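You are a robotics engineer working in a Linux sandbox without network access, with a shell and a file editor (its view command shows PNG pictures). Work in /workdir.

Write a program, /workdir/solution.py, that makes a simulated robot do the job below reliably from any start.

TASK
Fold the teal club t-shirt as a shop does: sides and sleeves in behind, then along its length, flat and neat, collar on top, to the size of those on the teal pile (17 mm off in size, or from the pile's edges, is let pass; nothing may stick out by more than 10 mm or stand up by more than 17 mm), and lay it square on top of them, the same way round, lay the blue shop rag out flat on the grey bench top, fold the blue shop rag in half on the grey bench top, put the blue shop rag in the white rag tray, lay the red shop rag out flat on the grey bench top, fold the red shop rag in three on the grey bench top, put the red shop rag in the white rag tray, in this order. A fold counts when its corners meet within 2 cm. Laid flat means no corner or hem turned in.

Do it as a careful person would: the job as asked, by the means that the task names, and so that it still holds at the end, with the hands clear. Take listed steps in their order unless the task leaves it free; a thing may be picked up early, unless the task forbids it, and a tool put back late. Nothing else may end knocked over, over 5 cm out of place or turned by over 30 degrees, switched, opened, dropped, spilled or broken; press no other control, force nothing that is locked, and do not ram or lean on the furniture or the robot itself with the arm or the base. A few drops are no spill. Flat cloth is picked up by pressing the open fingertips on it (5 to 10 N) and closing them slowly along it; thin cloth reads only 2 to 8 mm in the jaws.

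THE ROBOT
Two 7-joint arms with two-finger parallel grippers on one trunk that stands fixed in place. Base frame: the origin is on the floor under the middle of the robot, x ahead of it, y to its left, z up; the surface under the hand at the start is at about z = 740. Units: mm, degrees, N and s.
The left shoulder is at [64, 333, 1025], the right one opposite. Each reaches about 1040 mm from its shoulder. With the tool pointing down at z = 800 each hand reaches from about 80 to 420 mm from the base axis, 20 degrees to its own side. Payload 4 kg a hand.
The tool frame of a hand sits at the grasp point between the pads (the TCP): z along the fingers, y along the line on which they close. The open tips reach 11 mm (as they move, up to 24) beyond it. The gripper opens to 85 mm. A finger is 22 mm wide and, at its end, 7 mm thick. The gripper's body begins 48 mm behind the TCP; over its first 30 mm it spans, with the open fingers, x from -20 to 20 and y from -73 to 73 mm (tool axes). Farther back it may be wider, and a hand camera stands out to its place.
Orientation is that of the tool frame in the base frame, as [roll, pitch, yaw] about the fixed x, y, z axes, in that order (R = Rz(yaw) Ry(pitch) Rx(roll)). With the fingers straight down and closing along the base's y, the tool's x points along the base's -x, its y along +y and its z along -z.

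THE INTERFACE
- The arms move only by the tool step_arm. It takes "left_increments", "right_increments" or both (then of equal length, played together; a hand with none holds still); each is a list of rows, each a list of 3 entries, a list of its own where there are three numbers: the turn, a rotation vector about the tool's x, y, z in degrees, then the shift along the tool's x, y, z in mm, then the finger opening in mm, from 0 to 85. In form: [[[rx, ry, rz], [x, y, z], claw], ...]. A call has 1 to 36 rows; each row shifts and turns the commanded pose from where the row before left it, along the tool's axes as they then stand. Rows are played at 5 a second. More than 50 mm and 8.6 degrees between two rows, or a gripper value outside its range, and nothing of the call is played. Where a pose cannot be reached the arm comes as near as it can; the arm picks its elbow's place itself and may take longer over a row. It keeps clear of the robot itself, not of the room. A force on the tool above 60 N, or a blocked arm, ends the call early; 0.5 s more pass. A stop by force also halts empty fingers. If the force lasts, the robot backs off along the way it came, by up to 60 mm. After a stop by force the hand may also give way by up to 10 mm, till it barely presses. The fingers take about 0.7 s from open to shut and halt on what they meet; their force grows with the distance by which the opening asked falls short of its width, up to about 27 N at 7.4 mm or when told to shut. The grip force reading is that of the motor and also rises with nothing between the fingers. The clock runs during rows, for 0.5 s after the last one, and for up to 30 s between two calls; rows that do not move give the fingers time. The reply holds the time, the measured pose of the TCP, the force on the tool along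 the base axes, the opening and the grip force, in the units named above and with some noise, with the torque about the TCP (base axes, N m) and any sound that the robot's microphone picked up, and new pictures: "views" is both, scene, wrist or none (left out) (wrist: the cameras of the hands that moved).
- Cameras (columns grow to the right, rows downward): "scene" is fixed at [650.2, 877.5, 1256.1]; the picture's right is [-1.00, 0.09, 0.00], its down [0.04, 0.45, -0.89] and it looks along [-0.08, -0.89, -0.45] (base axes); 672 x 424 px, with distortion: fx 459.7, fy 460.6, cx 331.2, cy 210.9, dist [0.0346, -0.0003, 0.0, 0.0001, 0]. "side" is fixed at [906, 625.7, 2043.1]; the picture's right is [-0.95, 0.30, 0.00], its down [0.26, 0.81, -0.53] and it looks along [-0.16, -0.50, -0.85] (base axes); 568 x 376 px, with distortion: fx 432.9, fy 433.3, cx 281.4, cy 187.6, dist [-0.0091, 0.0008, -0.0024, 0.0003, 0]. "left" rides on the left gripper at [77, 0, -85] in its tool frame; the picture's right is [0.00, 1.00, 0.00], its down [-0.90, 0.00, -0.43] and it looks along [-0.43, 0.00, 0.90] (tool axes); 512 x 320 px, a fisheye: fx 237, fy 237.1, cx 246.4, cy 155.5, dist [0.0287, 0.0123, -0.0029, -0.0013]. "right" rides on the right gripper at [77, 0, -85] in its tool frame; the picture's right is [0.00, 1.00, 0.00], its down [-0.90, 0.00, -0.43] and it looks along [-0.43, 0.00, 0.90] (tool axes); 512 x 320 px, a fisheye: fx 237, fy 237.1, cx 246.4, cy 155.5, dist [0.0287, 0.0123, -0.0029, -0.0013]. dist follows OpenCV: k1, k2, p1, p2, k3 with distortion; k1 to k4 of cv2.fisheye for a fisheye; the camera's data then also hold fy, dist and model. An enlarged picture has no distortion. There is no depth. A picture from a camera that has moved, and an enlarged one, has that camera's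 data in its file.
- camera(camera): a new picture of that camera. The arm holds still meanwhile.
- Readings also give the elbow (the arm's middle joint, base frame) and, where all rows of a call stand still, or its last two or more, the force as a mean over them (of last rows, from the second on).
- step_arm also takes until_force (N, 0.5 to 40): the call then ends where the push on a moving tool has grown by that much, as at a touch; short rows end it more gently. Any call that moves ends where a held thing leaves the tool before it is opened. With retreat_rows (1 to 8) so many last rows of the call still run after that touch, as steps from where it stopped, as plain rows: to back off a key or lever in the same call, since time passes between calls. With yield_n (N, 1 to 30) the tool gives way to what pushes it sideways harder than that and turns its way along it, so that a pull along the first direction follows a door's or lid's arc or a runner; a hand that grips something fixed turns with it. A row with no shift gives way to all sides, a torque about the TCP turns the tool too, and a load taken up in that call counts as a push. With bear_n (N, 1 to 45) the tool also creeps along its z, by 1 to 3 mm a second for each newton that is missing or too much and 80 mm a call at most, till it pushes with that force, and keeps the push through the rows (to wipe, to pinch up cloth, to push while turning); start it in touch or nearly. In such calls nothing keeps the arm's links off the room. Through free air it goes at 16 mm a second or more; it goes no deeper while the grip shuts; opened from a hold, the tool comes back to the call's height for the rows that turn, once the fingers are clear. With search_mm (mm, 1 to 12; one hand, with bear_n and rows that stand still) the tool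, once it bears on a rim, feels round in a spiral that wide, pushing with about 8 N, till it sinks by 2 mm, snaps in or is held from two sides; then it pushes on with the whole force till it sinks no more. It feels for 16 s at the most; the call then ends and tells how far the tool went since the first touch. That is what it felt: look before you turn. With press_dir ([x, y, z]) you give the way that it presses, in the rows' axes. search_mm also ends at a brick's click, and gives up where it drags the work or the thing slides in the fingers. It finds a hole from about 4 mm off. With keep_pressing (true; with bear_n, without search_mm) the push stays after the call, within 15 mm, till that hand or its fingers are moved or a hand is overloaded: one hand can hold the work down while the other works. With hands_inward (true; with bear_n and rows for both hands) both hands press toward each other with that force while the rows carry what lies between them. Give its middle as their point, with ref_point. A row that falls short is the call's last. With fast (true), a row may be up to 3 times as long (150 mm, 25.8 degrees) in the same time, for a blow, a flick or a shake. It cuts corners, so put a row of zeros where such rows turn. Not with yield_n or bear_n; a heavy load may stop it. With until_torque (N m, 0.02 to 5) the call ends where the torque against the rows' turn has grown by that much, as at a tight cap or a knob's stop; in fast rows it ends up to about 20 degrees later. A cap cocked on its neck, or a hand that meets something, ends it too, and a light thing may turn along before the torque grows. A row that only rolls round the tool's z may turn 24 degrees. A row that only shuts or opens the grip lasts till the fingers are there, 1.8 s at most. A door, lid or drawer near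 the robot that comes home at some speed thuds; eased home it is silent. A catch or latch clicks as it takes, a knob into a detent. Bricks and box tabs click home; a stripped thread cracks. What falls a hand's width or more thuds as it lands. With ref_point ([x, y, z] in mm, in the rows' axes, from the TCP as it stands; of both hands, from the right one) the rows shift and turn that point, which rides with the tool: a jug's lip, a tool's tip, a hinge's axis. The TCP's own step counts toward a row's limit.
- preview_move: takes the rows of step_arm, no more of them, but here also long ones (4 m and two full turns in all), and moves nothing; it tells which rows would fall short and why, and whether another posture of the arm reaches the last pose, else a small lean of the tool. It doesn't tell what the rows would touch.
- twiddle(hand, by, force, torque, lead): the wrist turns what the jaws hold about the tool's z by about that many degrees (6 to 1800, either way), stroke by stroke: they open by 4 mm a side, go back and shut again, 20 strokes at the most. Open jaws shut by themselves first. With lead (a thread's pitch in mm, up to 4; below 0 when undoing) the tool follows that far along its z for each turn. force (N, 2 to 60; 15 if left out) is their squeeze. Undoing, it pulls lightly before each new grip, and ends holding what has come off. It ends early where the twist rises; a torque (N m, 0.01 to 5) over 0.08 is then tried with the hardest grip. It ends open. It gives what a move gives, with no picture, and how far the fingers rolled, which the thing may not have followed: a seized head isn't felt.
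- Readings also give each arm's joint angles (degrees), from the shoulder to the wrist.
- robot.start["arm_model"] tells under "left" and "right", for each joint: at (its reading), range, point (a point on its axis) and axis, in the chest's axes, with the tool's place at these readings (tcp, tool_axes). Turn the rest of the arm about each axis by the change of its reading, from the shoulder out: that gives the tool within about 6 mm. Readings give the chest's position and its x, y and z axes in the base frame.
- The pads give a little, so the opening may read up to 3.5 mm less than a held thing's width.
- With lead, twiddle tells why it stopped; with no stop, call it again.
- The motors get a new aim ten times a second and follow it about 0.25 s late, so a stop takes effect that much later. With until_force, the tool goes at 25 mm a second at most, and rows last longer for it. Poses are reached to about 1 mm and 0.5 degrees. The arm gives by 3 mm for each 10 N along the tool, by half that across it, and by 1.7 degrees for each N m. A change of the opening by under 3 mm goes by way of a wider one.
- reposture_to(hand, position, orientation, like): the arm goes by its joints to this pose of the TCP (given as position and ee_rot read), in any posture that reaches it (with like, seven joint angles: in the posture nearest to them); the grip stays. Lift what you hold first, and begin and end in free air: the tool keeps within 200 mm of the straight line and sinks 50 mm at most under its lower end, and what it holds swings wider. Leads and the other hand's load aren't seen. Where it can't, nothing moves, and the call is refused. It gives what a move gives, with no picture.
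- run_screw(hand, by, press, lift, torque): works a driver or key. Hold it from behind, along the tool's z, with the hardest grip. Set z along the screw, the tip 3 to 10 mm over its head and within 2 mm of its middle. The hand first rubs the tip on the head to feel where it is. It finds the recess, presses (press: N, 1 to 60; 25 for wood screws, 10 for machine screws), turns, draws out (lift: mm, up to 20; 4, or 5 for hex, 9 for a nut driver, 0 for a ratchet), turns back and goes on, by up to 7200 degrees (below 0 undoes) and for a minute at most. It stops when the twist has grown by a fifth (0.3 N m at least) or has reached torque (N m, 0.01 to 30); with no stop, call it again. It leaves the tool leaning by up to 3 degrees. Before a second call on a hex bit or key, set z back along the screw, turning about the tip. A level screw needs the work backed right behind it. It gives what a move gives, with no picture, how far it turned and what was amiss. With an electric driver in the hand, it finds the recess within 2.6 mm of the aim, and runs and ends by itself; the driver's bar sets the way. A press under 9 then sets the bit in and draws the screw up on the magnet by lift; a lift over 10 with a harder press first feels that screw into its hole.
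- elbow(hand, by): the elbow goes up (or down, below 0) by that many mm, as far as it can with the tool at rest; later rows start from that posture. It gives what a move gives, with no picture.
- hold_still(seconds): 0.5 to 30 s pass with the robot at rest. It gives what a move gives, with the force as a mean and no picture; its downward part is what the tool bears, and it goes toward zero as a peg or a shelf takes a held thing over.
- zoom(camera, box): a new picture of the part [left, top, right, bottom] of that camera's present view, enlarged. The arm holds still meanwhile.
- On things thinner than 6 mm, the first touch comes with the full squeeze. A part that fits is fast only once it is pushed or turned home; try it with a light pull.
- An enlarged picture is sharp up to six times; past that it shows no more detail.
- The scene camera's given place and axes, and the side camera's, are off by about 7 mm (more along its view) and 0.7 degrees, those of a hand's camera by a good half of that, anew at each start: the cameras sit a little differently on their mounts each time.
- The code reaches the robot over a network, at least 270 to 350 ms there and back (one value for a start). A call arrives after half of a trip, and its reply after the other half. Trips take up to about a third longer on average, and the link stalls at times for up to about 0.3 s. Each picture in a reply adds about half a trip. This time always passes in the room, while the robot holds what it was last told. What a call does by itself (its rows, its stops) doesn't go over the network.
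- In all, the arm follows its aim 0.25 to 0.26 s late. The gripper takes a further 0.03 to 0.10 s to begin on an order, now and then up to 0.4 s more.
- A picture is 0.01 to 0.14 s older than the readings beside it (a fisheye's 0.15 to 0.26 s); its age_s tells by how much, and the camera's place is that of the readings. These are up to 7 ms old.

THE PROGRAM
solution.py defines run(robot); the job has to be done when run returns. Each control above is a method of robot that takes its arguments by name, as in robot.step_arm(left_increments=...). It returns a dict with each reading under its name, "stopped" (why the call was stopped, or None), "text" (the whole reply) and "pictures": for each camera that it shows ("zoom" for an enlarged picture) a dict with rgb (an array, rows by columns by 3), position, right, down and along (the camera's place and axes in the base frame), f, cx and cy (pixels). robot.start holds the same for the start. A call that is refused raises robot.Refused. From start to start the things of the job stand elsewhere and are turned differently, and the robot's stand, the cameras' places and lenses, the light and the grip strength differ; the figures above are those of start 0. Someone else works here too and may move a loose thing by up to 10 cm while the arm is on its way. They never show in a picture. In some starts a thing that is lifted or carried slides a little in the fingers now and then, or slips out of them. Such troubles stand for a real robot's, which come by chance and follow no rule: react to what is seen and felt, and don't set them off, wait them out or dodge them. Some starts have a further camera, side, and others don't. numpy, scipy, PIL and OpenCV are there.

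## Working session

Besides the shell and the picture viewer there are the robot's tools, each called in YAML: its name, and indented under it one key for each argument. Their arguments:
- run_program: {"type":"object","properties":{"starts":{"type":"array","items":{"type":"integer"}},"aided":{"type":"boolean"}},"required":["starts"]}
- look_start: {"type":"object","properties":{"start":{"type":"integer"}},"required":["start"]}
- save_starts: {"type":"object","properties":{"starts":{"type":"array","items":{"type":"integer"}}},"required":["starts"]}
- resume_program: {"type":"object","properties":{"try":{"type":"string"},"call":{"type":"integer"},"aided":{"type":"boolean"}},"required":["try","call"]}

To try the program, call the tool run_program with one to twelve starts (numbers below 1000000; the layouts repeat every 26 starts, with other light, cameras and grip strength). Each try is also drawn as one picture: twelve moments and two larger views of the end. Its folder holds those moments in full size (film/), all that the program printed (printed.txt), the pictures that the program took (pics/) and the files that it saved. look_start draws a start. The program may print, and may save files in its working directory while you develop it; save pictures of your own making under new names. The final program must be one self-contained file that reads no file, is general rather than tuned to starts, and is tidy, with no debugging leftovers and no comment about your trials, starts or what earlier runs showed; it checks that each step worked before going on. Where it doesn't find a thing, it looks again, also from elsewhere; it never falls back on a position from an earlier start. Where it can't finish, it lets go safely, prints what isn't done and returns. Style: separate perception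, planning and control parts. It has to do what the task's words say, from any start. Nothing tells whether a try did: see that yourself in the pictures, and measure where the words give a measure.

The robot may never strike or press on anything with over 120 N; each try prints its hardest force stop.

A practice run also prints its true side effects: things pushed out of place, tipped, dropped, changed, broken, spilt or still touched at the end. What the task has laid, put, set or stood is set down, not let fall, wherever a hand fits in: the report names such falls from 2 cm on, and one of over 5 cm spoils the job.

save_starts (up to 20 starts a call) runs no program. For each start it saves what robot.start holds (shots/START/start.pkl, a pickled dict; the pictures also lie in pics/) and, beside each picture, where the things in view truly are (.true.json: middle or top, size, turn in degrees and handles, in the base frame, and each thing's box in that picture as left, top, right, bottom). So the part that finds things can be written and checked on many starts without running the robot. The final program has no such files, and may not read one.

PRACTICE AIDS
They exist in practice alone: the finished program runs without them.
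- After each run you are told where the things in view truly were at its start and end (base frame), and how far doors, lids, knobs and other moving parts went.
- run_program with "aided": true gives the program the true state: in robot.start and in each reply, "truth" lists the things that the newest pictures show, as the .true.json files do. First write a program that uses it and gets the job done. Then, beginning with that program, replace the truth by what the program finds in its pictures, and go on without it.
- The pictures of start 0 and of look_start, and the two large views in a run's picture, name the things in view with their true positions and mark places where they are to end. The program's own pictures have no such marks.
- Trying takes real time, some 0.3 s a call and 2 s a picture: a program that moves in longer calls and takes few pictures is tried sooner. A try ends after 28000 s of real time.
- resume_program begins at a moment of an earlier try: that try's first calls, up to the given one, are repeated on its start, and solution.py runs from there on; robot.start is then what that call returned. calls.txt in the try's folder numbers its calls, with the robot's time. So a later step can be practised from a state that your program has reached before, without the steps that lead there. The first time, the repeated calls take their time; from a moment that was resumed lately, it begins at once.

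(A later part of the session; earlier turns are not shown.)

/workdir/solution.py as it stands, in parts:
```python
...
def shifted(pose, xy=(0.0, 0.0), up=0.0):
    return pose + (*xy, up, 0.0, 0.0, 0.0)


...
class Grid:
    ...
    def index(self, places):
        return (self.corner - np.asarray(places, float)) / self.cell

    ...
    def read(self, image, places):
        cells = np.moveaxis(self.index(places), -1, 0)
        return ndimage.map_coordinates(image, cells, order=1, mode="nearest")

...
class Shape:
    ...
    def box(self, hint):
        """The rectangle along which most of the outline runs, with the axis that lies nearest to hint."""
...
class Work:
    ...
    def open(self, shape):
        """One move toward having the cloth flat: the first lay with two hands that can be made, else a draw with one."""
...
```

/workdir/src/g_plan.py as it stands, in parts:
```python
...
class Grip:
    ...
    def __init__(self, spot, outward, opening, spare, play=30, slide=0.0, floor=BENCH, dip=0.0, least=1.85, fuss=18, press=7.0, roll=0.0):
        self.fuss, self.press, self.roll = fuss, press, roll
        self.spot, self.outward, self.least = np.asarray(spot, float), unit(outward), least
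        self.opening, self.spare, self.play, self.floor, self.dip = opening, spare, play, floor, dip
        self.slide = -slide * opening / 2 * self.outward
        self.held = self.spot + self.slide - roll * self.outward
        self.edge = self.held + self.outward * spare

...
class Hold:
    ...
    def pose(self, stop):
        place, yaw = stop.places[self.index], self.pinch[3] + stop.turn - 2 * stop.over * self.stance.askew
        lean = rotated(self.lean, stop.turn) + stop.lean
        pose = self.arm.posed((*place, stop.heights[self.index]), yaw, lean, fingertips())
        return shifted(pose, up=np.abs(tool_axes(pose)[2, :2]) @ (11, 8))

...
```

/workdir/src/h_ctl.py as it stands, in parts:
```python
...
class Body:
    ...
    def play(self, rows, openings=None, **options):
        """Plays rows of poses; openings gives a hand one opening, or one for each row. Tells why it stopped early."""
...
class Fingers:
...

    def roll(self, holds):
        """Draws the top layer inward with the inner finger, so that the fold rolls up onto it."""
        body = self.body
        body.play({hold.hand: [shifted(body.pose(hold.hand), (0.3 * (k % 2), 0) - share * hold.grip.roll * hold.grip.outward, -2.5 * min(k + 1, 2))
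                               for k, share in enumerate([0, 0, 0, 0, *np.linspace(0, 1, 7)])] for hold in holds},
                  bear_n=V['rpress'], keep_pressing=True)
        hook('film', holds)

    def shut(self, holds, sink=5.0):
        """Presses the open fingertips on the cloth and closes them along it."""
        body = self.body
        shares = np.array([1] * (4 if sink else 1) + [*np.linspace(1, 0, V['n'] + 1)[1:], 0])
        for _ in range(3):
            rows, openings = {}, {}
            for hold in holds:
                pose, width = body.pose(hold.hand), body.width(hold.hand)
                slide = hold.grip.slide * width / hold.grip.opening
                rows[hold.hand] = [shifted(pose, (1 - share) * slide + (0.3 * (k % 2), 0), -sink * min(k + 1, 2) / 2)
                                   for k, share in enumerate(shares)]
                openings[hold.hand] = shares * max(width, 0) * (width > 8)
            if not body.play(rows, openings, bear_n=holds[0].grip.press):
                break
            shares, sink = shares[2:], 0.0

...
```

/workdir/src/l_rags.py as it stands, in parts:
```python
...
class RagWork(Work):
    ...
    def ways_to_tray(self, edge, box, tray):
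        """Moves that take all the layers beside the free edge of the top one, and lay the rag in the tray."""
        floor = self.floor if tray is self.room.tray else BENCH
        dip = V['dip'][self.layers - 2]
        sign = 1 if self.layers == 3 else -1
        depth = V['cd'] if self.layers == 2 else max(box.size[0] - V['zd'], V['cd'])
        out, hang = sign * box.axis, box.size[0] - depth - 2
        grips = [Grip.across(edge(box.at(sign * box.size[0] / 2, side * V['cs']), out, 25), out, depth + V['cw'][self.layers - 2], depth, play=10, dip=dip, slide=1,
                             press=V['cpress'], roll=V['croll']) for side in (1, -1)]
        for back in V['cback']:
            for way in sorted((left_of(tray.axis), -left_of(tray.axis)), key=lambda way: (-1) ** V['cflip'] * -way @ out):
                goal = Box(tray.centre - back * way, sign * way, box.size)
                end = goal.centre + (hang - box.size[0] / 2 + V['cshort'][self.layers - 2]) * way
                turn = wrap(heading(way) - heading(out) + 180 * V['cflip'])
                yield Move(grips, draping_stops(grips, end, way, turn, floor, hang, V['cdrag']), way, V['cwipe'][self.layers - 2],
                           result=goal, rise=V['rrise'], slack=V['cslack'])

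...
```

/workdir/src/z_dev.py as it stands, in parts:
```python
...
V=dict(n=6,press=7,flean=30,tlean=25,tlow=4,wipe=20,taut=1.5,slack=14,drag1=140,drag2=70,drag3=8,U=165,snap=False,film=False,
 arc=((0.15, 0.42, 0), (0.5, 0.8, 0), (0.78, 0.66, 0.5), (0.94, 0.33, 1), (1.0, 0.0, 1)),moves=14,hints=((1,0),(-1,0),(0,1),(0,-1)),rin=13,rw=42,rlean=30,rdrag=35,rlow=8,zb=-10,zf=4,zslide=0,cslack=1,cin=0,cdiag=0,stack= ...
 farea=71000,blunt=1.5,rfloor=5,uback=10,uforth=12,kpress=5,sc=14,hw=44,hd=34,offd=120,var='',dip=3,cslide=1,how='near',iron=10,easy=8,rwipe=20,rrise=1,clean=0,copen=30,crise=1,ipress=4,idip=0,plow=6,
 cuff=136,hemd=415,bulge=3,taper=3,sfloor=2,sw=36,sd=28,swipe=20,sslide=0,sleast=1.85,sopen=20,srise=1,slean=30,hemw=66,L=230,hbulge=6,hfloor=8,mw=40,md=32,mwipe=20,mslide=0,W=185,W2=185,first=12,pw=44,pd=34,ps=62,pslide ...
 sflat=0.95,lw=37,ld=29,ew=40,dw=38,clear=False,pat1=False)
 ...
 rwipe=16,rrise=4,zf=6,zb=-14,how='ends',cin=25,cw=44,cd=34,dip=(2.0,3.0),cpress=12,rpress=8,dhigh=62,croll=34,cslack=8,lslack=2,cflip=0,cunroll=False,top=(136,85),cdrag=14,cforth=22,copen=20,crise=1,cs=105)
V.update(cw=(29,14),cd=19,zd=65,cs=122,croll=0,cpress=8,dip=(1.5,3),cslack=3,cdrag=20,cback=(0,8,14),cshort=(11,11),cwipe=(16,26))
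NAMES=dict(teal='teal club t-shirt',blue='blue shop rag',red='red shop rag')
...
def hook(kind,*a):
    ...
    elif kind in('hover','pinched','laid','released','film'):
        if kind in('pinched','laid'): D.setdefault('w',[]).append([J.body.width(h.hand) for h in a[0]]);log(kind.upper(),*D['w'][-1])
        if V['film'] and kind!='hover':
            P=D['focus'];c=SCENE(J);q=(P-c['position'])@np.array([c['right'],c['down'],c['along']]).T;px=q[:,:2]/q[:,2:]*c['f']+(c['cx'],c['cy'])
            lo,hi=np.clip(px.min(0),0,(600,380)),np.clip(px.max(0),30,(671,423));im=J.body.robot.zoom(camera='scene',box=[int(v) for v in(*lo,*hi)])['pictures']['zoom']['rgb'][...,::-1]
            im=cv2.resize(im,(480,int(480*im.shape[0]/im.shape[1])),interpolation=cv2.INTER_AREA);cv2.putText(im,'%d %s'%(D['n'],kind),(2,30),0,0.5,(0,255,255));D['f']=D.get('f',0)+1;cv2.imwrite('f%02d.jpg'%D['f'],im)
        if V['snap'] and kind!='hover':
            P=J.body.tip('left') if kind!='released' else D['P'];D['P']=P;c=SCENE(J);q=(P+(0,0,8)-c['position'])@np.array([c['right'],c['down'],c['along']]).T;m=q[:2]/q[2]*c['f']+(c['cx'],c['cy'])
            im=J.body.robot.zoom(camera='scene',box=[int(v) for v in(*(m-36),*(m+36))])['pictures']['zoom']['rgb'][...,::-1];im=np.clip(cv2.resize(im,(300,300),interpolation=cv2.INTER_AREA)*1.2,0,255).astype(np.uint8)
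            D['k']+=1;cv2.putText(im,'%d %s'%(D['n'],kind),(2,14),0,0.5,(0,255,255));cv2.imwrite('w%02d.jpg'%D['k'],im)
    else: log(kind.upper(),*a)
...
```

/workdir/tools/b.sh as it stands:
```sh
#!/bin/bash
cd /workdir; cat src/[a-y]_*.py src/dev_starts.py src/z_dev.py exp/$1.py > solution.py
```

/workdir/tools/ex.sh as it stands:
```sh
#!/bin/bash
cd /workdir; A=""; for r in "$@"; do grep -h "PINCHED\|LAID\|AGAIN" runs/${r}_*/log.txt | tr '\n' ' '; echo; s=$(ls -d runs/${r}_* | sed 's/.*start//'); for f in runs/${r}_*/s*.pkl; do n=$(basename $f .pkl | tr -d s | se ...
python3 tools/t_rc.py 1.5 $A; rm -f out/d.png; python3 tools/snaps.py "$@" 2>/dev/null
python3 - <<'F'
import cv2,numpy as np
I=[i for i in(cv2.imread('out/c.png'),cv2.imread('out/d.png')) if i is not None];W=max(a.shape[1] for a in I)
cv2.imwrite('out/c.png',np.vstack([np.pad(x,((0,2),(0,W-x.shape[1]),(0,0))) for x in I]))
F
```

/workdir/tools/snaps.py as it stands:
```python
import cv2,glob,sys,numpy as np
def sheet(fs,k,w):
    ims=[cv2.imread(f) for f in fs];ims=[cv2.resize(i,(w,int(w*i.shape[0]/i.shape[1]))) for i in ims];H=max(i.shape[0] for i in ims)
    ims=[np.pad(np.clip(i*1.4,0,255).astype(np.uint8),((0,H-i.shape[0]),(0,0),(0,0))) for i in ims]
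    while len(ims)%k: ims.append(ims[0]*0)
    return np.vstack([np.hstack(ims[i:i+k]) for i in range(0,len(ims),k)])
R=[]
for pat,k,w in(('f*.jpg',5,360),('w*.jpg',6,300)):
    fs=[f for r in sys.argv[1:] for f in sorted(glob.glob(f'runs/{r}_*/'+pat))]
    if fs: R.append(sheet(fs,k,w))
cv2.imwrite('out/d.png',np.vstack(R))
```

resume_program:
  try: "026_start8"
  call: 72
  aided: true

```text
start 8: the program ran to its end; ended at 238 s after 21 calls; force stops 0; side effects: none; picture: runs/052_start8/film.png
truly, at the start (base frame, mm): teal club t-shirt middle [430.0, 137.0, 772.0], its own corners (two of the hem, then the upper outer ends) [[428.0, 216.0, 741.0], [434.0, 144.0, 741.0], [330.0, 91.0, 741.0], [509.0, 189.0, 741.0]], the middle of its top edge [405.0, 54.0, 745.0], 21% lying open; blue shop rag middle [636.0, 497.0, 765.0], its own corners [[679.0, 426.0, 741.0], [665.0, 538.0, 741.0], [529.0, 528.0, 786.0], [575.0, 391.0, 750.0]], 27% lying open; grey bench top top [610.0, 90.0, 740.0], turned -90.0 degrees; white rag tray top [328.0, -214.0, 744.0], turned 87.0 degrees; red shop rag middle [587.0, -344.0, 761.0], its own corners [[575.0, -344.0, 741.0], [520.0, -306.0, 761.0], [517.0, -348.0, 768.0], [706.0, -402.0, 752.0]], 22% lying open; white rag tray middle [328.0, -214.0, 754.0], turned 87.0 degrees
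truly, at the end (base frame, mm): teal club t-shirt middle [817.0, 67.0, 754.0], its own corners (two of the hem, then the upper outer ends) [[801.0, 102.0, 748.0], [759.0, -142.0, 742.0], [823.0, -85.0, 757.0], [853.0, 268.0, 741.0]], the middle of its top edge [896.0, 40.0, 742.0], 40% lying open; blue shop rag middle [554.0, 142.0, 748.0], its own corners [[549.0, 279.0, 741.0], [475.0, 245.0, 756.0], [533.0, -16.0, 745.0], [641.0, 56.0, 748.0]], 40% lying open; grey bench top top [610.0, 90.0, 740.0], turned -90.0 degrees; white rag tray top [328.0, -214.0, 744.0], turned 87.0 degrees; red shop rag middle [587.0, -344.0, 761.0], its own corners [[575.0, -344.0, 741.0], [520.0, -306.0, 761.0], [517.0, -348.0, 768.0], [706.0, -402.0, 752.0]], 22% lying open; white rag tray middle [328.0, -214.0, 754.0], turned 87.0 degrees; folded club t-shirt middle [465.0, 477.0, 771.0], turned -90.0 degrees
{'n': 3, 'reps': 3, 'snap': 3, 'fsnap': 0}
fold [12.2  8.3 11.   9. ] [ 99.2 277.2] 212.1
T 0 [ 7.2 36.3  5.6 25.8] [112.5 271.1] off [-19.2 -11.1] h 36.0 237.0 [[2.5, 4.0], [2.5, 4.0]]
```

resume_program:
  try: "026_start8"
  call: 72
  aided: true

```text
start 8: the program ran to its end; ended at 292 s after 44 calls; force stops 0; side effects: none; picture: runs/053_start8/film.png
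truly, at the start (base frame, mm): teal club t-shirt middle [430.0, 137.0, 772.0], its own corners (two of the hem, then the upper outer ends) [[428.0, 216.0, 741.0], [434.0, 144.0, 741.0], [330.0, 91.0, 741.0], [509.0, 189.0, 741.0]], the middle of its top edge [405.0, 54.0, 745.0], 21% lying open; blue shop rag middle [636.0, 497.0, 765.0], its own corners [[679.0, 426.0, 741.0], [665.0, 538.0, 741.0], [529.0, 528.0, 786.0], [575.0, 391.0, 750.0]], 27% lying open; grey bench top top [610.0, 90.0, 740.0], turned -90.0 degrees; white rag tray top [328.0, -214.0, 744.0], turned 87.0 degrees; red shop rag middle [587.0, -344.0, 761.0], its own corners [[575.0, -344.0, 741.0], [520.0, -306.0, 761.0], [517.0, -348.0, 768.0], [706.0, -402.0, 752.0]], 22% lying open; white rag tray middle [328.0, -214.0, 754.0], turned 87.0 degrees
truly, at the end (base frame, mm): teal club t-shirt middle [817.0, 67.0, 754.0], its own corners (two of the hem, then the upper outer ends) [[801.0, 102.0, 748.0], [759.0, -142.0, 742.0], [823.0, -85.0, 757.0], [853.0, 268.0, 741.0]], the middle of its top edge [896.0, 40.0, 742.0], 40% lying open; blue shop rag middle [528.0, 127.0, 746.0], its own corners [[518.0, 283.0, 741.0], [456.0, 239.0, 754.0], [516.0, -19.0, 741.0], [636.0, 32.0, 748.0]], 42% lying open; grey bench top top [610.0, 90.0, 740.0], turned -90.0 degrees; white rag tray top [328.0, -214.0, 744.0], turned 87.0 degrees; red shop rag middle [587.0, -344.0, 761.0], its own corners [[575.0, -344.0, 741.0], [520.0, -306.0, 761.0], [517.0, -348.0, 768.0], [706.0, -402.0, 752.0]], 22% lying open; white rag tray middle [328.0, -214.0, 754.0], turned 87.0 degrees; folded club t-shirt middle [465.0, 477.0, 771.0], turned -90.0 degrees
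{'n': 3, 'reps': 3, 'snap': 3, 'fsnap': 1, 'zb': -4, 'dip': (1.5, 4)}
fold [4.4 1.  7.6 5.9] [ 87.1 278. ] 215.8
T 0 [9.8 6.8 3.8 3.6] [100.7 276.7] off [-1.7  0.8] h 11.0 240.0 [[3.3, 4.0], [3.3, 3.3]]
T 1 [9.3 5.1 3.3 8.7] [ 98.8 277.4] off [-3.1  0.2] h 20.0 266.4 [[8.7, 8.7], [7.7, 8.2]]
T 2 [13.9 18.2 12.9 24.4] [107.8 283.3] off [  4.7 -10.5] h 25.0 291.2 [[6.1, 6.4], [5.1, 6.0]]
```

```bash
cd /workdir; tools/ex.sh 052 053
```

```text
PINCHED 2.3 2.4 LAID 2.3 2.4 PINCHED 2.5 4.0 LAID 2.5 4.0 
PINCHED 2.8 2.8 LAID 2.4 2.1 PINCHED 3.3 4.0 LAID 3.3 3.3 PINCHED 8.7 8.7 LAID 7.7 8.2 PINCHED 6.1 6.4 LAID 5.1 6.0 
```

View /workdir/out/c.png

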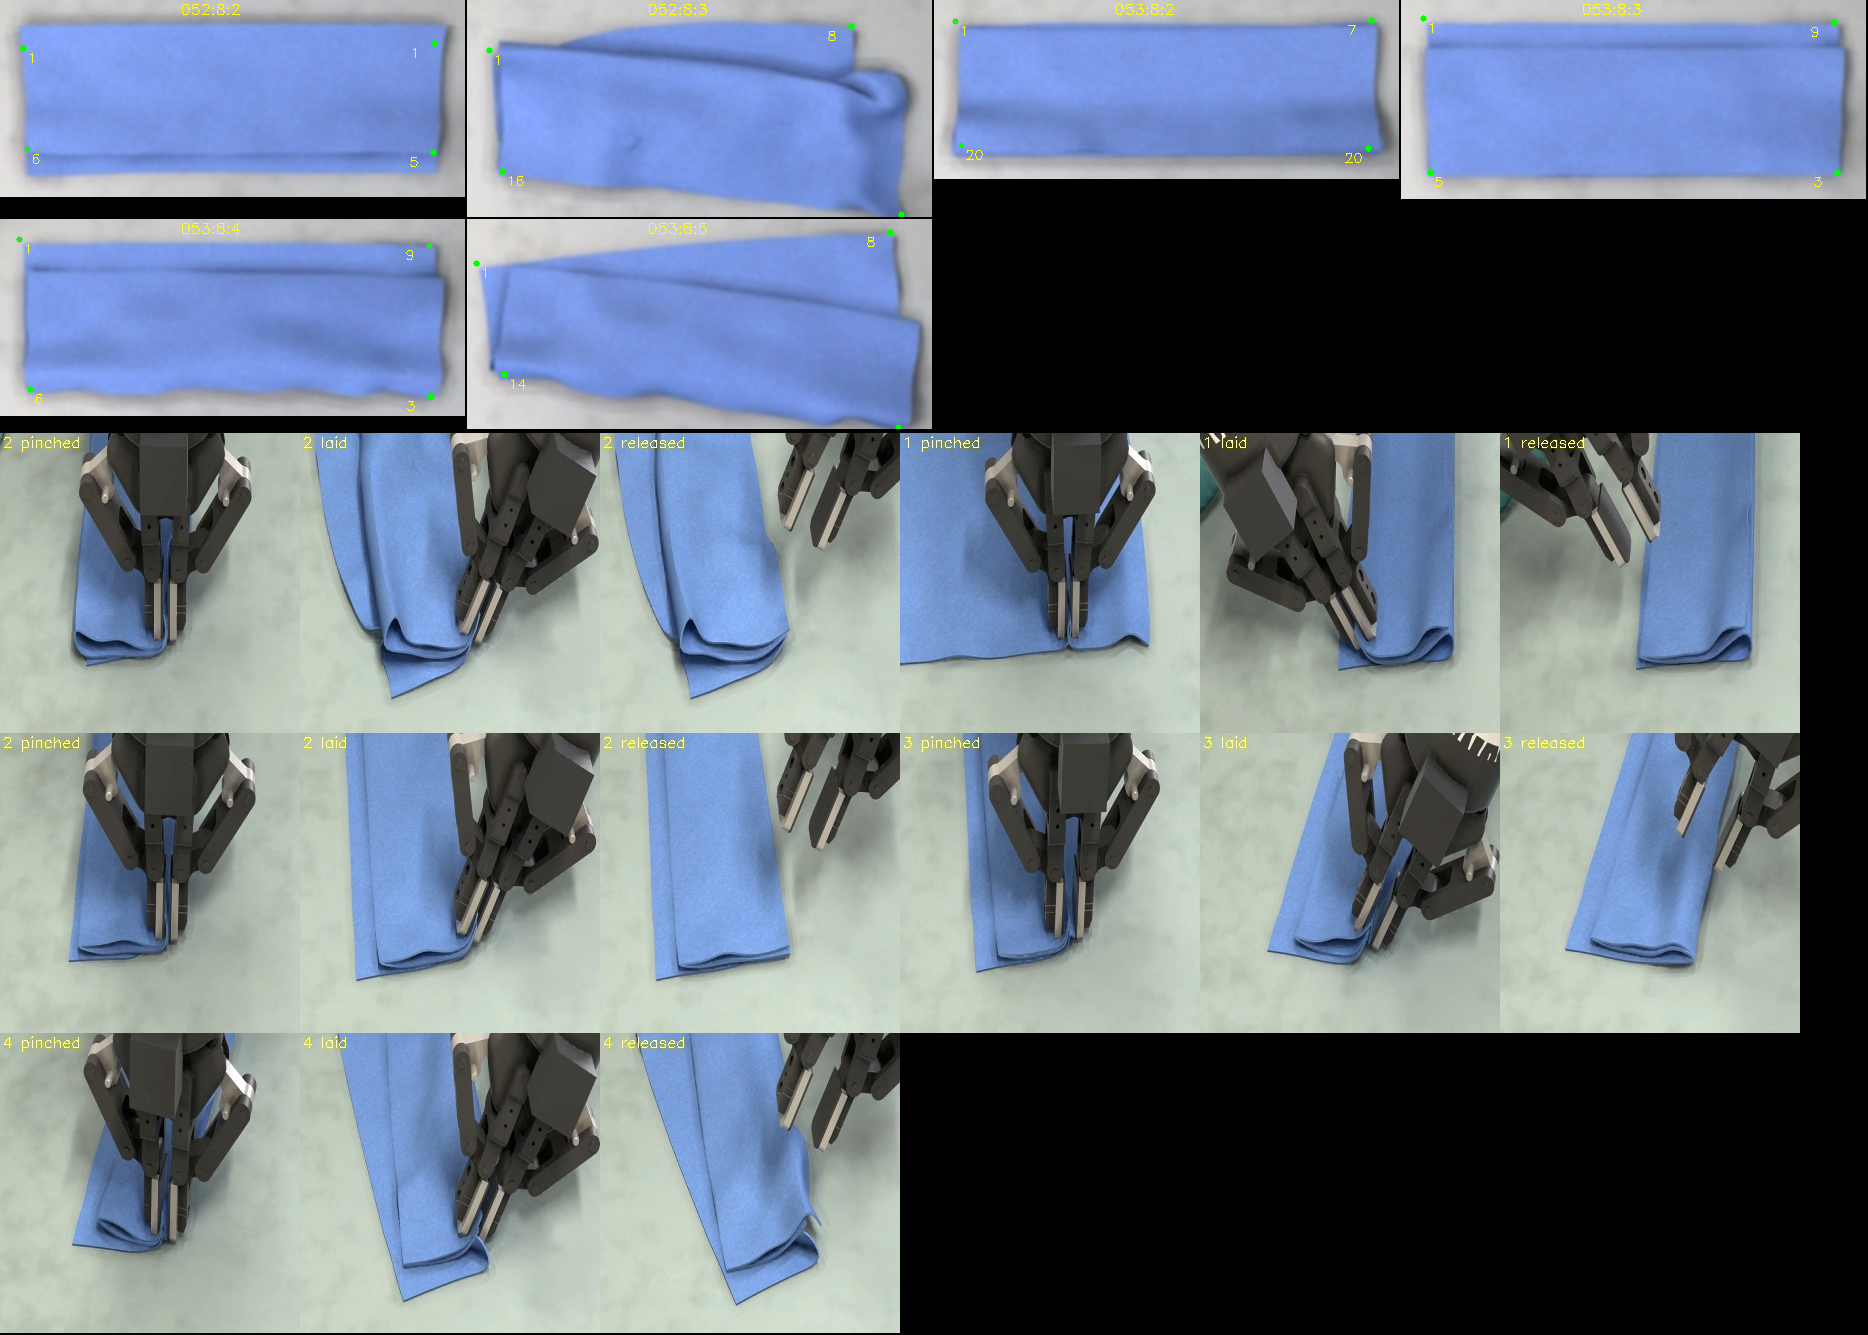

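```bash
cd /workdir; python3 - <<'F'
p='src/l_rags.py';s=open(p).read()
s=s.replace("sign = 1 if self.layers == 3 else -1","sign = V['zsign'] if self.layers == 3 else -1")
s=s.replace("depth = V['cd'] if self.layers == 2 else max(box.size[0] - V['zd'], V['cd'])","depth = V['cd'][self.layers - 2]")
open(p,'w').write(s)
p='src/z_dev.py';s=open(p).read()
s=s.replace("cd=19,zd=65,","cd=(19,20),zsign=-1,zb=-4,")
open(p,'w').write(s)
F
cat > exp/spec.txt <<'F'
dict(n=3,reps=3,snap=3,fsnap=0,dip=(1.5,6),cw=(29,12),cwipe=(16,20))
F
echo 0 > exp/count; tools/b.sh e26; python3 -c "import ast;ast.parse(open('solution.py').read())"
```

```text
(no output)
```

resume_program:
  try: "026_start8"
  call: 72
  aided: true

```text
start 8: the program ran to its end; ended at 254 s after 27 calls; force stops 0; side effects: none; picture: runs/054_start8/film.png
truly, at the start (base frame, mm): teal club t-shirt middle [430.0, 137.0, 772.0], its own corners (two of the hem, then the upper outer ends) [[428.0, 216.0, 741.0], [434.0, 144.0, 741.0], [330.0, 91.0, 741.0], [509.0, 189.0, 741.0]], the middle of its top edge [405.0, 54.0, 745.0], 21% lying open; blue shop rag middle [636.0, 497.0, 765.0], its own corners [[679.0, 426.0, 741.0], [665.0, 538.0, 741.0], [529.0, 528.0, 786.0], [575.0, 391.0, 750.0]], 27% lying open; grey bench top top [610.0, 90.0, 740.0], turned -90.0 degrees; white rag tray top [328.0, -214.0, 744.0], turned 87.0 degrees; red shop rag middle [587.0, -344.0, 761.0], its own corners [[575.0, -344.0, 741.0], [520.0, -306.0, 761.0], [517.0, -348.0, 768.0], [706.0, -402.0, 752.0]], 22% lying open; white rag tray middle [328.0, -214.0, 754.0], turned 87.0 degrees
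truly, at the end (base frame, mm): teal club t-shirt middle [817.0, 67.0, 754.0], its own corners (two of the hem, then the upper outer ends) [[801.0, 102.0, 748.0], [759.0, -142.0, 742.0], [823.0, -85.0, 757.0], [853.0, 268.0, 741.0]], the middle of its top edge [896.0, 40.0, 742.0], 40% lying open; blue shop rag middle [530.0, 117.0, 745.0], its own corners [[583.0, 246.0, 741.0], [496.0, 252.0, 758.0], [483.0, -13.0, 760.0], [562.0, -25.0, 748.0]], 34% lying open; grey bench top top [610.0, 90.0, 740.0], turned -90.0 degrees; white rag tray top [328.0, -214.0, 744.0], turned 87.0 degrees; red shop rag middle [587.0, -344.0, 761.0], its own corners [[575.0, -344.0, 741.0], [520.0, -306.0, 761.0], [517.0, -348.0, 768.0], [706.0, -402.0, 752.0]], 22% lying open; folded club t-shirt middle [465.0, 477.0, 771.0], turned -90.0 degrees; folded club t-shirt middle [476.0, 479.0, 750.0], turned -93.0 degrees; white rag tray middle [328.0, -214.0, 754.0], turned 87.0 degrees; fan racer board middle [670.0, 290.0, 387.0], turned -90.0 degrees
{'n': 3, 'reps': 3, 'snap': 3, 'fsnap': 0, 'dip': (1.5, 6), 'cw': (29, 12), 'cwipe': (16, 20)}
fold [5.5 1.9 6.8 5.7] [ 87.7 278.4] 213.0
T 0 [10.8  1.6  9.7 11.3] [ 89.  278.6] off [-2.9  0.2] h 21.0 239.2 [[6.5, 2.8], [2.9, 2.8]]
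TROUBLE the fingers are empty
```

```bash
cd /workdir; tools/ex.sh 054
```

```text
PINCHED 2.4 2.4 LAID 2.4 2.4 PINCHED 6.5 2.8 LAID 2.9 2.8 PINCHED 2.9 5.4 
```

View /workdir/out/c.png

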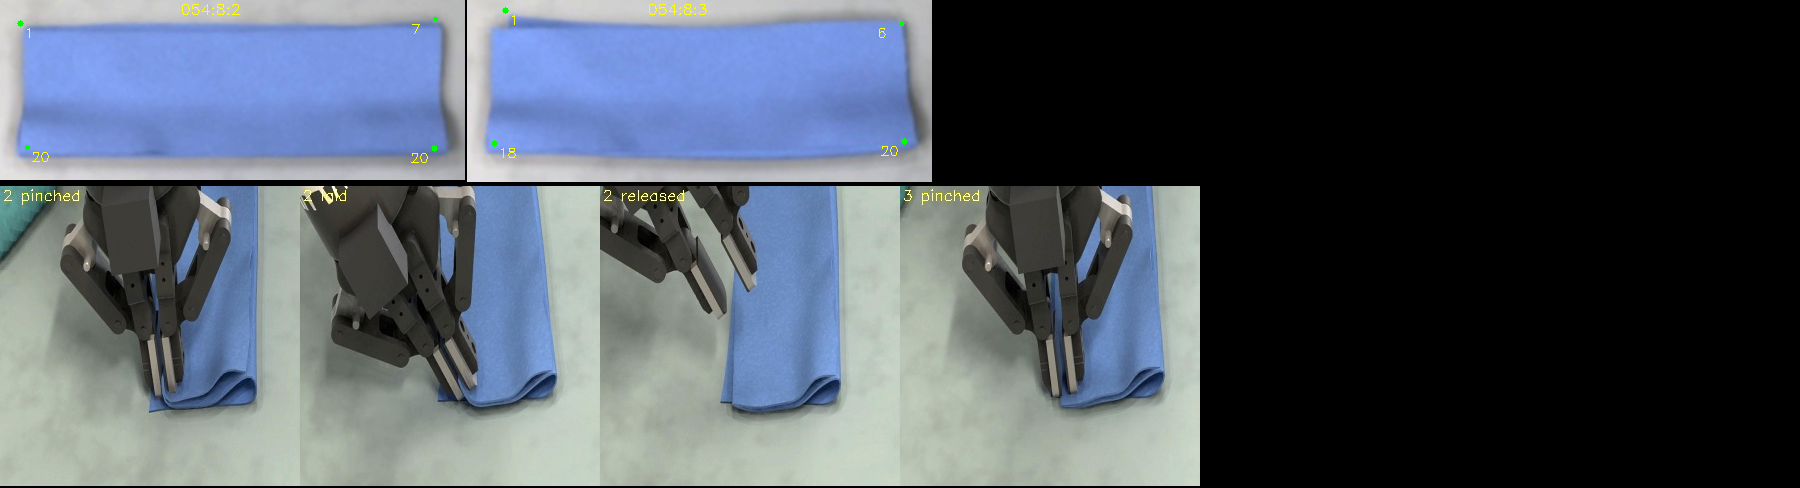

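```bash
cd /workdir; python3 - <<'F'
p='src/h_ctl.py';s=open(p).read()
a=s.index("    def roll(self, holds):");b=s.index("    def shut(self")
s=s[:a]+'''    def roll(self, holds):
        """Holds the top layer lightly with the inner finger, while the outer one pushes the fold in under its hem."""
        body = self.body
        shares = np.array([0, 0, 0, 0, 0, 0, *np.linspace(0, 1, 7), 1])
        body.play({hold.hand: [shifted(body.pose(hold.hand), (0.3 * (k % 2), 0) + share * (1 - hold.grip.roll / hold.grip.opening) * hold.grip.slide, -1.5 * min(k + 1, 2))
                               for k, share in enumerate(shares)] for hold in holds},
                  {hold.hand: hold.grip.opening + shares * (hold.grip.roll - hold.grip.opening) for hold in holds},
                  bear_n=V['rpress'], keep_pressing=True)
        hook('film', holds)

'''+s[b:]
s=s.replace("shares = np.array([1] * (4 if sink else 1) +","shares = np.array([1] * (4 if sink else 3) +")
open(p,'w').write(s)
p='src/g_plan.py';s=open(p).read()
s=s.replace("self.held = self.spot + self.slide - roll * self.outward","self.held = self.spot + self.slide")
open(p,'w').write(s)
p='src/l_rags.py';s=open(p).read()
s=s.replace("depth = V['cd'][self.layers - 2]","depth = V['cd'] if self.layers == 2 else max(box.size[0] - V['zd'], V['cd'])")
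s=s.replace("roll=V['croll'])","roll=V['croll'] * (depth > 26))")
open(p,'w').write(s)
p='src/z_dev.py';s=open(p).read()
s=s.replace("cd=(19,20),zsign=-1,zb=-4,","cd=19,zd=65,zsign=1,zb=-12,")
open(p,'w').write(s)
F
cat > exp/spec.txt <<'F'
dict(n=3,reps=2,snap=2,fsnap=0,dip=(1.5,5),cw=(29,12),cwipe=(16,20),croll=19,rpress=2)
F
echo 0 > exp/count; tools/b.sh e26; python3 -c "import ast;ast.parse(open('solution.py').read())"; sed -i 's/m-36),\*(m+36)/m-30),*(m+30)/' src/z_dev.py; tools/b.sh e26
```

```text
(no output)
```

resume_program:
  try: "026_start8"
  call: 72
  aided: true

```text
start 8: the program ran to its end; ended at 269 s after 33 calls; force stops 0; side effects: none; picture: runs/055_start8/film.png
truly, at the start (base frame, mm): teal club t-shirt middle [430.0, 137.0, 772.0], its own corners (two of the hem, then the upper outer ends) [[428.0, 216.0, 741.0], [434.0, 144.0, 741.0], [330.0, 91.0, 741.0], [509.0, 189.0, 741.0]], the middle of its top edge [405.0, 54.0, 745.0], 21% lying open; blue shop rag middle [636.0, 497.0, 765.0], its own corners [[679.0, 426.0, 741.0], [665.0, 538.0, 741.0], [529.0, 528.0, 786.0], [575.0, 391.0, 750.0]], 27% lying open; grey bench top top [610.0, 90.0, 740.0], turned -90.0 degrees; white rag tray top [328.0, -214.0, 744.0], turned 87.0 degrees; red shop rag middle [587.0, -344.0, 761.0], its own corners [[575.0, -344.0, 741.0], [520.0, -306.0, 761.0], [517.0, -348.0, 768.0], [706.0, -402.0, 752.0]], 22% lying open; white rag tray middle [328.0, -214.0, 754.0], turned 87.0 degrees
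truly, at the end (base frame, mm): teal club t-shirt middle [817.0, 67.0, 754.0], its own corners (two of the hem, then the upper outer ends) [[801.0, 102.0, 748.0], [759.0, -142.0, 742.0], [823.0, -85.0, 757.0], [853.0, 268.0, 741.0]], the middle of its top edge [896.0, 40.0, 742.0], 40% lying open; blue shop rag middle [552.0, 137.0, 747.0], its own corners [[604.0, 268.0, 747.0], [526.0, 259.0, 753.0], [477.0, 3.0, 753.0], [585.0, 34.0, 748.0]], 34% lying open; grey bench top top [610.0, 90.0, 740.0], turned -90.0 degrees; white rag tray top [328.0, -214.0, 744.0], turned 87.0 degrees; red shop rag middle [587.0, -344.0, 761.0], its own corners [[575.0, -344.0, 741.0], [520.0, -306.0, 761.0], [517.0, -348.0, 768.0], [706.0, -402.0, 752.0]], 22% lying open; white rag tray middle [328.0, -214.0, 754.0], turned 87.0 degrees; folded club t-shirt middle [465.0, 477.0, 771.0], turned -90.0 degrees
{'n': 3, 'reps': 2, 'snap': 2, 'fsnap': 0, 'dip': (1.5, 5), 'cw': (29, 12), 'cwipe': (16, 20), 'croll': 19, 'rpress': 2}
fold [12.3  6.4 11.1  7.8] [ 99.1 276.6] 213.1
T 0 [3.8 0.5 4.4 4.1] [ 89.9 274. ] off [-6.3 -2.9] h 19.0 241.6 [[2.5, 3.4], [2.0, 3.1]]
T 1 [21.1 49.5 11.3  8.3] [ 90.7 277.1] off [-10.9  -9.5] h 22.0 268.1 [[7.2, 2.7], [1.5, 2.7]]
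```

```bash
cd /workdir; tools/ex.sh 055; grep "#" runs/055_*/log.txt | cut -c1-220 | tail -22
```

```text
PINCHED 2.8 2.4 LAID 2.8 2.4 PINCHED 2.5 3.4 LAID 2.0 3.1 PINCHED 7.2 2.7 LAID 1.5 2.7 
  #13 camera scene  t 
  #14 zoom scene  t 
  #15 step_arm 10 {'bear_n': 8} t 226.2 l [557 253 767] F[-1.4 -1.3  8.3] w3.4 q[-17  53 -44] r [582   9 767] F[-2.5 -0.3  8.5] w2.5 q[ 26  57 -17]
  #16 zoom scene  t 
  #17 step_arm 26  t 233.6 l [482 233 769] F[-0.4  0.1 -0.1] w3.1 q[  5  43 -26] r [527  -7 768] F[-0.4  0.1  0.2] w2.0 q[59 47 23]
  #18 zoom scene  t 
  #19 step_arm 7  t 237.2 l [462 230 825] F[-0.1 -0.6 -0.3] w20.5 q[ 10  30 -23] r [507 -11 823] F[-0.3  0.6 -0.1] w19.8 q[56 38 16]
  #20 zoom scene  t 
  #21 step_arm 14  t 241.6 l [ 458  120 1043] F[ 0.2 -0.7  0.5] w84.9 q[  6  17 -33] r [ 390 -379 1079] F[-0.3  0.2 -1.2] w85.4 q[-9  3 -1]
  #22 camera left  t 
  #23 zoom left  t 
PLAN put #23 r [529.  -6.] [284.   5.   1.] -> [488.   5.] [260.  30.  -5.] l [475. 232.] [104.   5.   1.] -> [535. 245.] [80. 30. -5.]
  #24 step_arm 14  t 247.8 l [479 233 771] F[ 0.2  0.1 -0.8] w36.8 q[ -8  43 -33] r [534  -4 771] F[-0.9  0.2  0.2] w36.3 q[ 30  50 -10]
  #25 step_arm 11 {'bear_n': 8} t 250.8 l [498 235 767] F[ 0.5 -1.6  7.5] w2.7 q[ -8  45 -33] r [552   2 767] F[-1.4 -0.4  7.1] w7.2 q[ 29  53 -10]
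  #26 zoom scene  t 
  #27 step_arm 29  t 259.0 l [521 246 770] F[-0.2 -1.4  1.8] w2.7 q[-16  47 -37] r [478   8 767] F[-0.1  0.1 -0.4] w1.5 q[71 49 26]
  #28 zoom scene  t 
  #29 step_arm 7  t 262.7 l [501 249 825] F[0.3 0.  0.3] w20.2 q[-17  34 -37] r [458  13 822] F[ 0.2 -0.8  0.8] w19.6 q[73 41 25]
  #30 zoom scene  t 
  #31 step_arm 16  t 268.1 l [ 460  120 1043] F[ 0.2 -0.2  1.5] w85.3 q[  5  18 -35] r [ 389 -379 1081] F[ 0.2 -0.3 -0.5] w85.3 q[20  3 31]
  #32 camera left  t 
  #33 zoom left  t 
```

View /workdir/out/c.png

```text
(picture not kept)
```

```bash
cd /workdir; python3 - <<'F'
p='src/z_dev.py';s=open(p).read()
s=s.replace("croll=0,cpress=8,dip=(1.5,3),","croll=19,rpress=2,cpress=8,dip=(1.5,5),").replace("cw=(29,14)","cw=(29,12)").replace("cwipe=(16,26)","cwipe=(16,20)").replace("cshort=(11,11)","cshort=(11,5)")
open(p,'w').write(s)
F
cat > exp/spec.txt <<'F'
dict(n=3,reps=1,snap=2,tray=1)
dict(n=3,reps=1,snap=2,tray=1,zd=61)
dict(n=3,reps=1,snap=2,tray=1,zd=68,cs=112)
F
echo 0 > exp/count; tools/b.sh e26; python3 -c "import ast;ast.parse(open('solution.py').read())"; grep -n "V.update(cw" src/z_dev.py
```

```text
12:V.update(cw=(29,12),cd=19,zd=65,zsign=1,zb=-12,cs=122,croll=19,rpress=2,cpress=8,dip=(1.5,5),cslack=3,cdrag=20,cback=(0,8,14),cshort=(11,5),cwipe=(16,20))
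```

resume_program:
  try: "026_start8"
  call: 72
  aided: true

```text
start 8: the program ran to its end; ended at 260 s after 28 calls; force stops 0; side effects: none; picture: runs/056_start8/film.png
truly, at the start (base frame, mm): teal club t-shirt middle [430.0, 137.0, 772.0], its own corners (two of the hem, then the upper outer ends) [[428.0, 216.0, 741.0], [434.0, 144.0, 741.0], [330.0, 91.0, 741.0], [509.0, 189.0, 741.0]], the middle of its top edge [405.0, 54.0, 745.0], 21% lying open; blue shop rag middle [636.0, 497.0, 765.0], its own corners [[679.0, 426.0, 741.0], [665.0, 538.0, 741.0], [529.0, 528.0, 786.0], [575.0, 391.0, 750.0]], 27% lying open; grey bench top top [610.0, 90.0, 740.0], turned -90.0 degrees; white rag tray top [328.0, -214.0, 744.0], turned 87.0 degrees; red shop rag middle [587.0, -344.0, 761.0], its own corners [[575.0, -344.0, 741.0], [520.0, -306.0, 761.0], [517.0, -348.0, 768.0], [706.0, -402.0, 752.0]], 22% lying open; white rag tray middle [328.0, -214.0, 754.0], turned 87.0 degrees
truly, at the end (base frame, mm): teal club t-shirt middle [817.0, 67.0, 754.0], its own corners (two of the hem, then the upper outer ends) [[801.0, 102.0, 748.0], [759.0, -142.0, 742.0], [823.0, -85.0, 757.0], [853.0, 268.0, 741.0]], the middle of its top edge [896.0, 40.0, 742.0], 40% lying open; blue shop rag middle [381.0, -181.0, 755.0], its own corners [[391.0, -56.0, 753.0], [315.0, -79.0, 761.0], [302.0, -341.0, 745.0], [522.0, -217.0, 748.0]], 56% lying open; grey bench top top [610.0, 90.0, 740.0], turned -90.0 degrees; white rag tray top [328.0, -214.0, 744.0], turned 87.0 degrees; red shop rag middle [587.0, -344.0, 761.0], its own corners [[575.0, -344.0, 741.0], [520.0, -306.0, 761.0], [517.0, -348.0, 768.0], [706.0, -402.0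, 752.0]], 22% lying open; white rag tray middle [328.0, -214.0, 754.0], turned 87.0 degrees; folded club t-shirt middle [465.0, 477.0, 771.0], turned -90.0 degrees; folded club t-shirt middle [476.0, 479.0, 750.0], turned -93.0 degrees
{'n': 3, 'reps': 1, 'snap': 2, 'tray': 1}
fold [13.3  6.8 13.2  8.8] [ 98.6 276.3] 212.6
T 0 [ 61.1 159.2  47.1  34.8] [174.9 247. ] off [-51.7 -10.4] h 43.0 258.3 [[2.1, 8.5], [2.1, 3.7]]
```

resume_program:
  try: "026_start8"
  call: 72
  aided: true

```text
start 8: the program ran to its end; ended at 258 s after 28 calls; force stops 0; side effects: none; picture: runs/057_start8/film.png
truly, at the start (base frame, mm): teal club t-shirt middle [430.0, 137.0, 772.0], its own corners (two of the hem, then the upper outer ends) [[428.0, 216.0, 741.0], [434.0, 144.0, 741.0], [330.0, 91.0, 741.0], [509.0, 189.0, 741.0]], the middle of its top edge [405.0, 54.0, 745.0], 21% lying open; blue shop rag middle [636.0, 497.0, 765.0], its own corners [[679.0, 426.0, 741.0], [665.0, 538.0, 741.0], [529.0, 528.0, 786.0], [575.0, 391.0, 750.0]], 27% lying open; grey bench top top [610.0, 90.0, 740.0], turned -90.0 degrees; white rag tray top [328.0, -214.0, 744.0], turned 87.0 degrees; red shop rag middle [587.0, -344.0, 761.0], its own corners [[575.0, -344.0, 741.0], [520.0, -306.0, 761.0], [517.0, -348.0, 768.0], [706.0, -402.0, 752.0]], 22% lying open; white rag tray middle [328.0, -214.0, 754.0], turned 87.0 degrees
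truly, at the end (base frame, mm): teal club t-shirt middle [817.0, 67.0, 754.0], its own corners (two of the hem, then the upper outer ends) [[801.0, 102.0, 748.0], [759.0, -142.0, 742.0], [823.0, -85.0, 757.0], [853.0, 268.0, 741.0]], the middle of its top edge [896.0, 40.0, 742.0], 40% lying open; blue shop rag middle [370.0, -185.0, 755.0], its own corners [[356.0, -54.0, 760.0], [309.0, -77.0, 765.0], [300.0, -338.0, 746.0], [507.0, -208.0, 748.0]], 51% lying open; grey bench top top [610.0, 90.0, 740.0], turned -90.0 degrees; white rag tray top [328.0, -214.0, 744.0], turned 87.0 degrees; red shop rag middle [587.0, -344.0, 761.0], its own corners [[575.0, -344.0, 741.0], [520.0, -306.0, 761.0], [517.0, -348.0, 768.0], [706.0, -402.0, 752.0]], 22% lying open; white rag tray middle [328.0, -214.0, 754.0], turned 87.0 degrees; folded club t-shirt middle [465.0, 477.0, 771.0], turned -90.0 degrees; folded club t-shirt middle [476.0, 479.0, 750.0], turned -93.0 degrees
{'n': 3, 'reps': 1, 'snap': 2, 'tray': 1, 'zd': 61}
fold [12.6  7.3 10.5  8. ] [ 98.9 275.9] 212.7
T 0 [ 55.5 139.5  14.2  51.8] [151.7 262.2] off [-45.8 -13.8] h 33.0 256.9 [[4.3, 8.5], [2.1, 8.1]]
```

resume_program:
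  try: "026_start8"
  call: 72
  aided: true

```text
start 8: the program ran to its end; ended at 268 s after 29 calls; force stops 0; side effects: none; picture: runs/058_start8/film.png
truly, at the start (base frame, mm): teal club t-shirt middle [430.0, 137.0, 772.0], its own corners (two of the hem, then the upper outer ends) [[428.0, 216.0, 741.0], [434.0, 144.0, 741.0], [330.0, 91.0, 741.0], [509.0, 189.0, 741.0]], the middle of its top edge [405.0, 54.0, 745.0], 21% lying open; blue shop rag middle [636.0, 497.0, 765.0], its own corners [[679.0, 426.0, 741.0], [665.0, 538.0, 741.0], [529.0, 528.0, 786.0], [575.0, 391.0, 750.0]], 27% lying open; grey bench top top [610.0, 90.0, 740.0], turned -90.0 degrees; white rag tray top [328.0, -214.0, 744.0], turned 87.0 degrees; red shop rag middle [587.0, -344.0, 761.0], its own corners [[575.0, -344.0, 741.0], [520.0, -306.0, 761.0], [517.0, -348.0, 768.0], [706.0, -402.0, 752.0]], 22% lying open; white rag tray middle [328.0, -214.0, 754.0], turned 87.0 degrees
truly, at the end (base frame, mm): teal club t-shirt middle [817.0, 67.0, 754.0], its own corners (two of the hem, then the upper outer ends) [[801.0, 102.0, 748.0], [759.0, -142.0, 742.0], [823.0, -85.0, 757.0], [853.0, 268.0, 741.0]], the middle of its top edge [896.0, 40.0, 742.0], 40% lying open; blue shop rag middle [346.0, -228.0, 755.0], its own corners [[482.0, -183.0, 741.0], [285.0, -72.0, 746.0], [276.0, -340.0, 768.0], [340.0, -348.0, 760.0]], 51% lying open; grey bench top top [610.0, 90.0, 740.0], turned -90.0 degrees; white rag tray top [300.0, -204.0, 744.0], turned 88.0 degrees; red shop rag middle [587.0, -344.0, 761.0], its own corners [[575.0, -344.0, 741.0], [520.0, -306.0, 761.0], [517.0, -348.0, 768.0], [706.0, -402.0, 752.0]], 22% lying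 open; white rag tray middle [300.0, -204.0, 754.0], turned 88.0 degrees; folded club t-shirt middle [465.0, 477.0, 771.0], turned -90.0 degrees; folded club t-shirt middle [476.0, 479.0, 750.0], turned -93.0 degrees
{'n': 3, 'reps': 1, 'snap': 2, 'tray': 1, 'zd': 68, 'cs': 112}
fold [11.4  6.5 12.5  8.2] [ 98.6 277. ] 213.8
T 0 [104.9  41.6  51.5  16.2] [150.6 267.7] off [-22.7   8.2] h 37.0 266.9 [[3.0, 3.9], [2.6, 1.7]]
```

```bash
cd /workdir; tools/ex.sh 056 057 058
```

```text
PINCHED 2.7 2.4 LAID 2.6 2.4 PINCHED 2.1 8.5 LAID 2.1 3.7 
PINCHED 2.4 2.4 LAID 2.4 2.4 PINCHED 4.3 8.5 LAID 2.1 8.1 
PINCHED 2.7 2.4 LAID 2.6 2.4 PINCHED 3.0 3.9 LAID 2.6 1.7 
```

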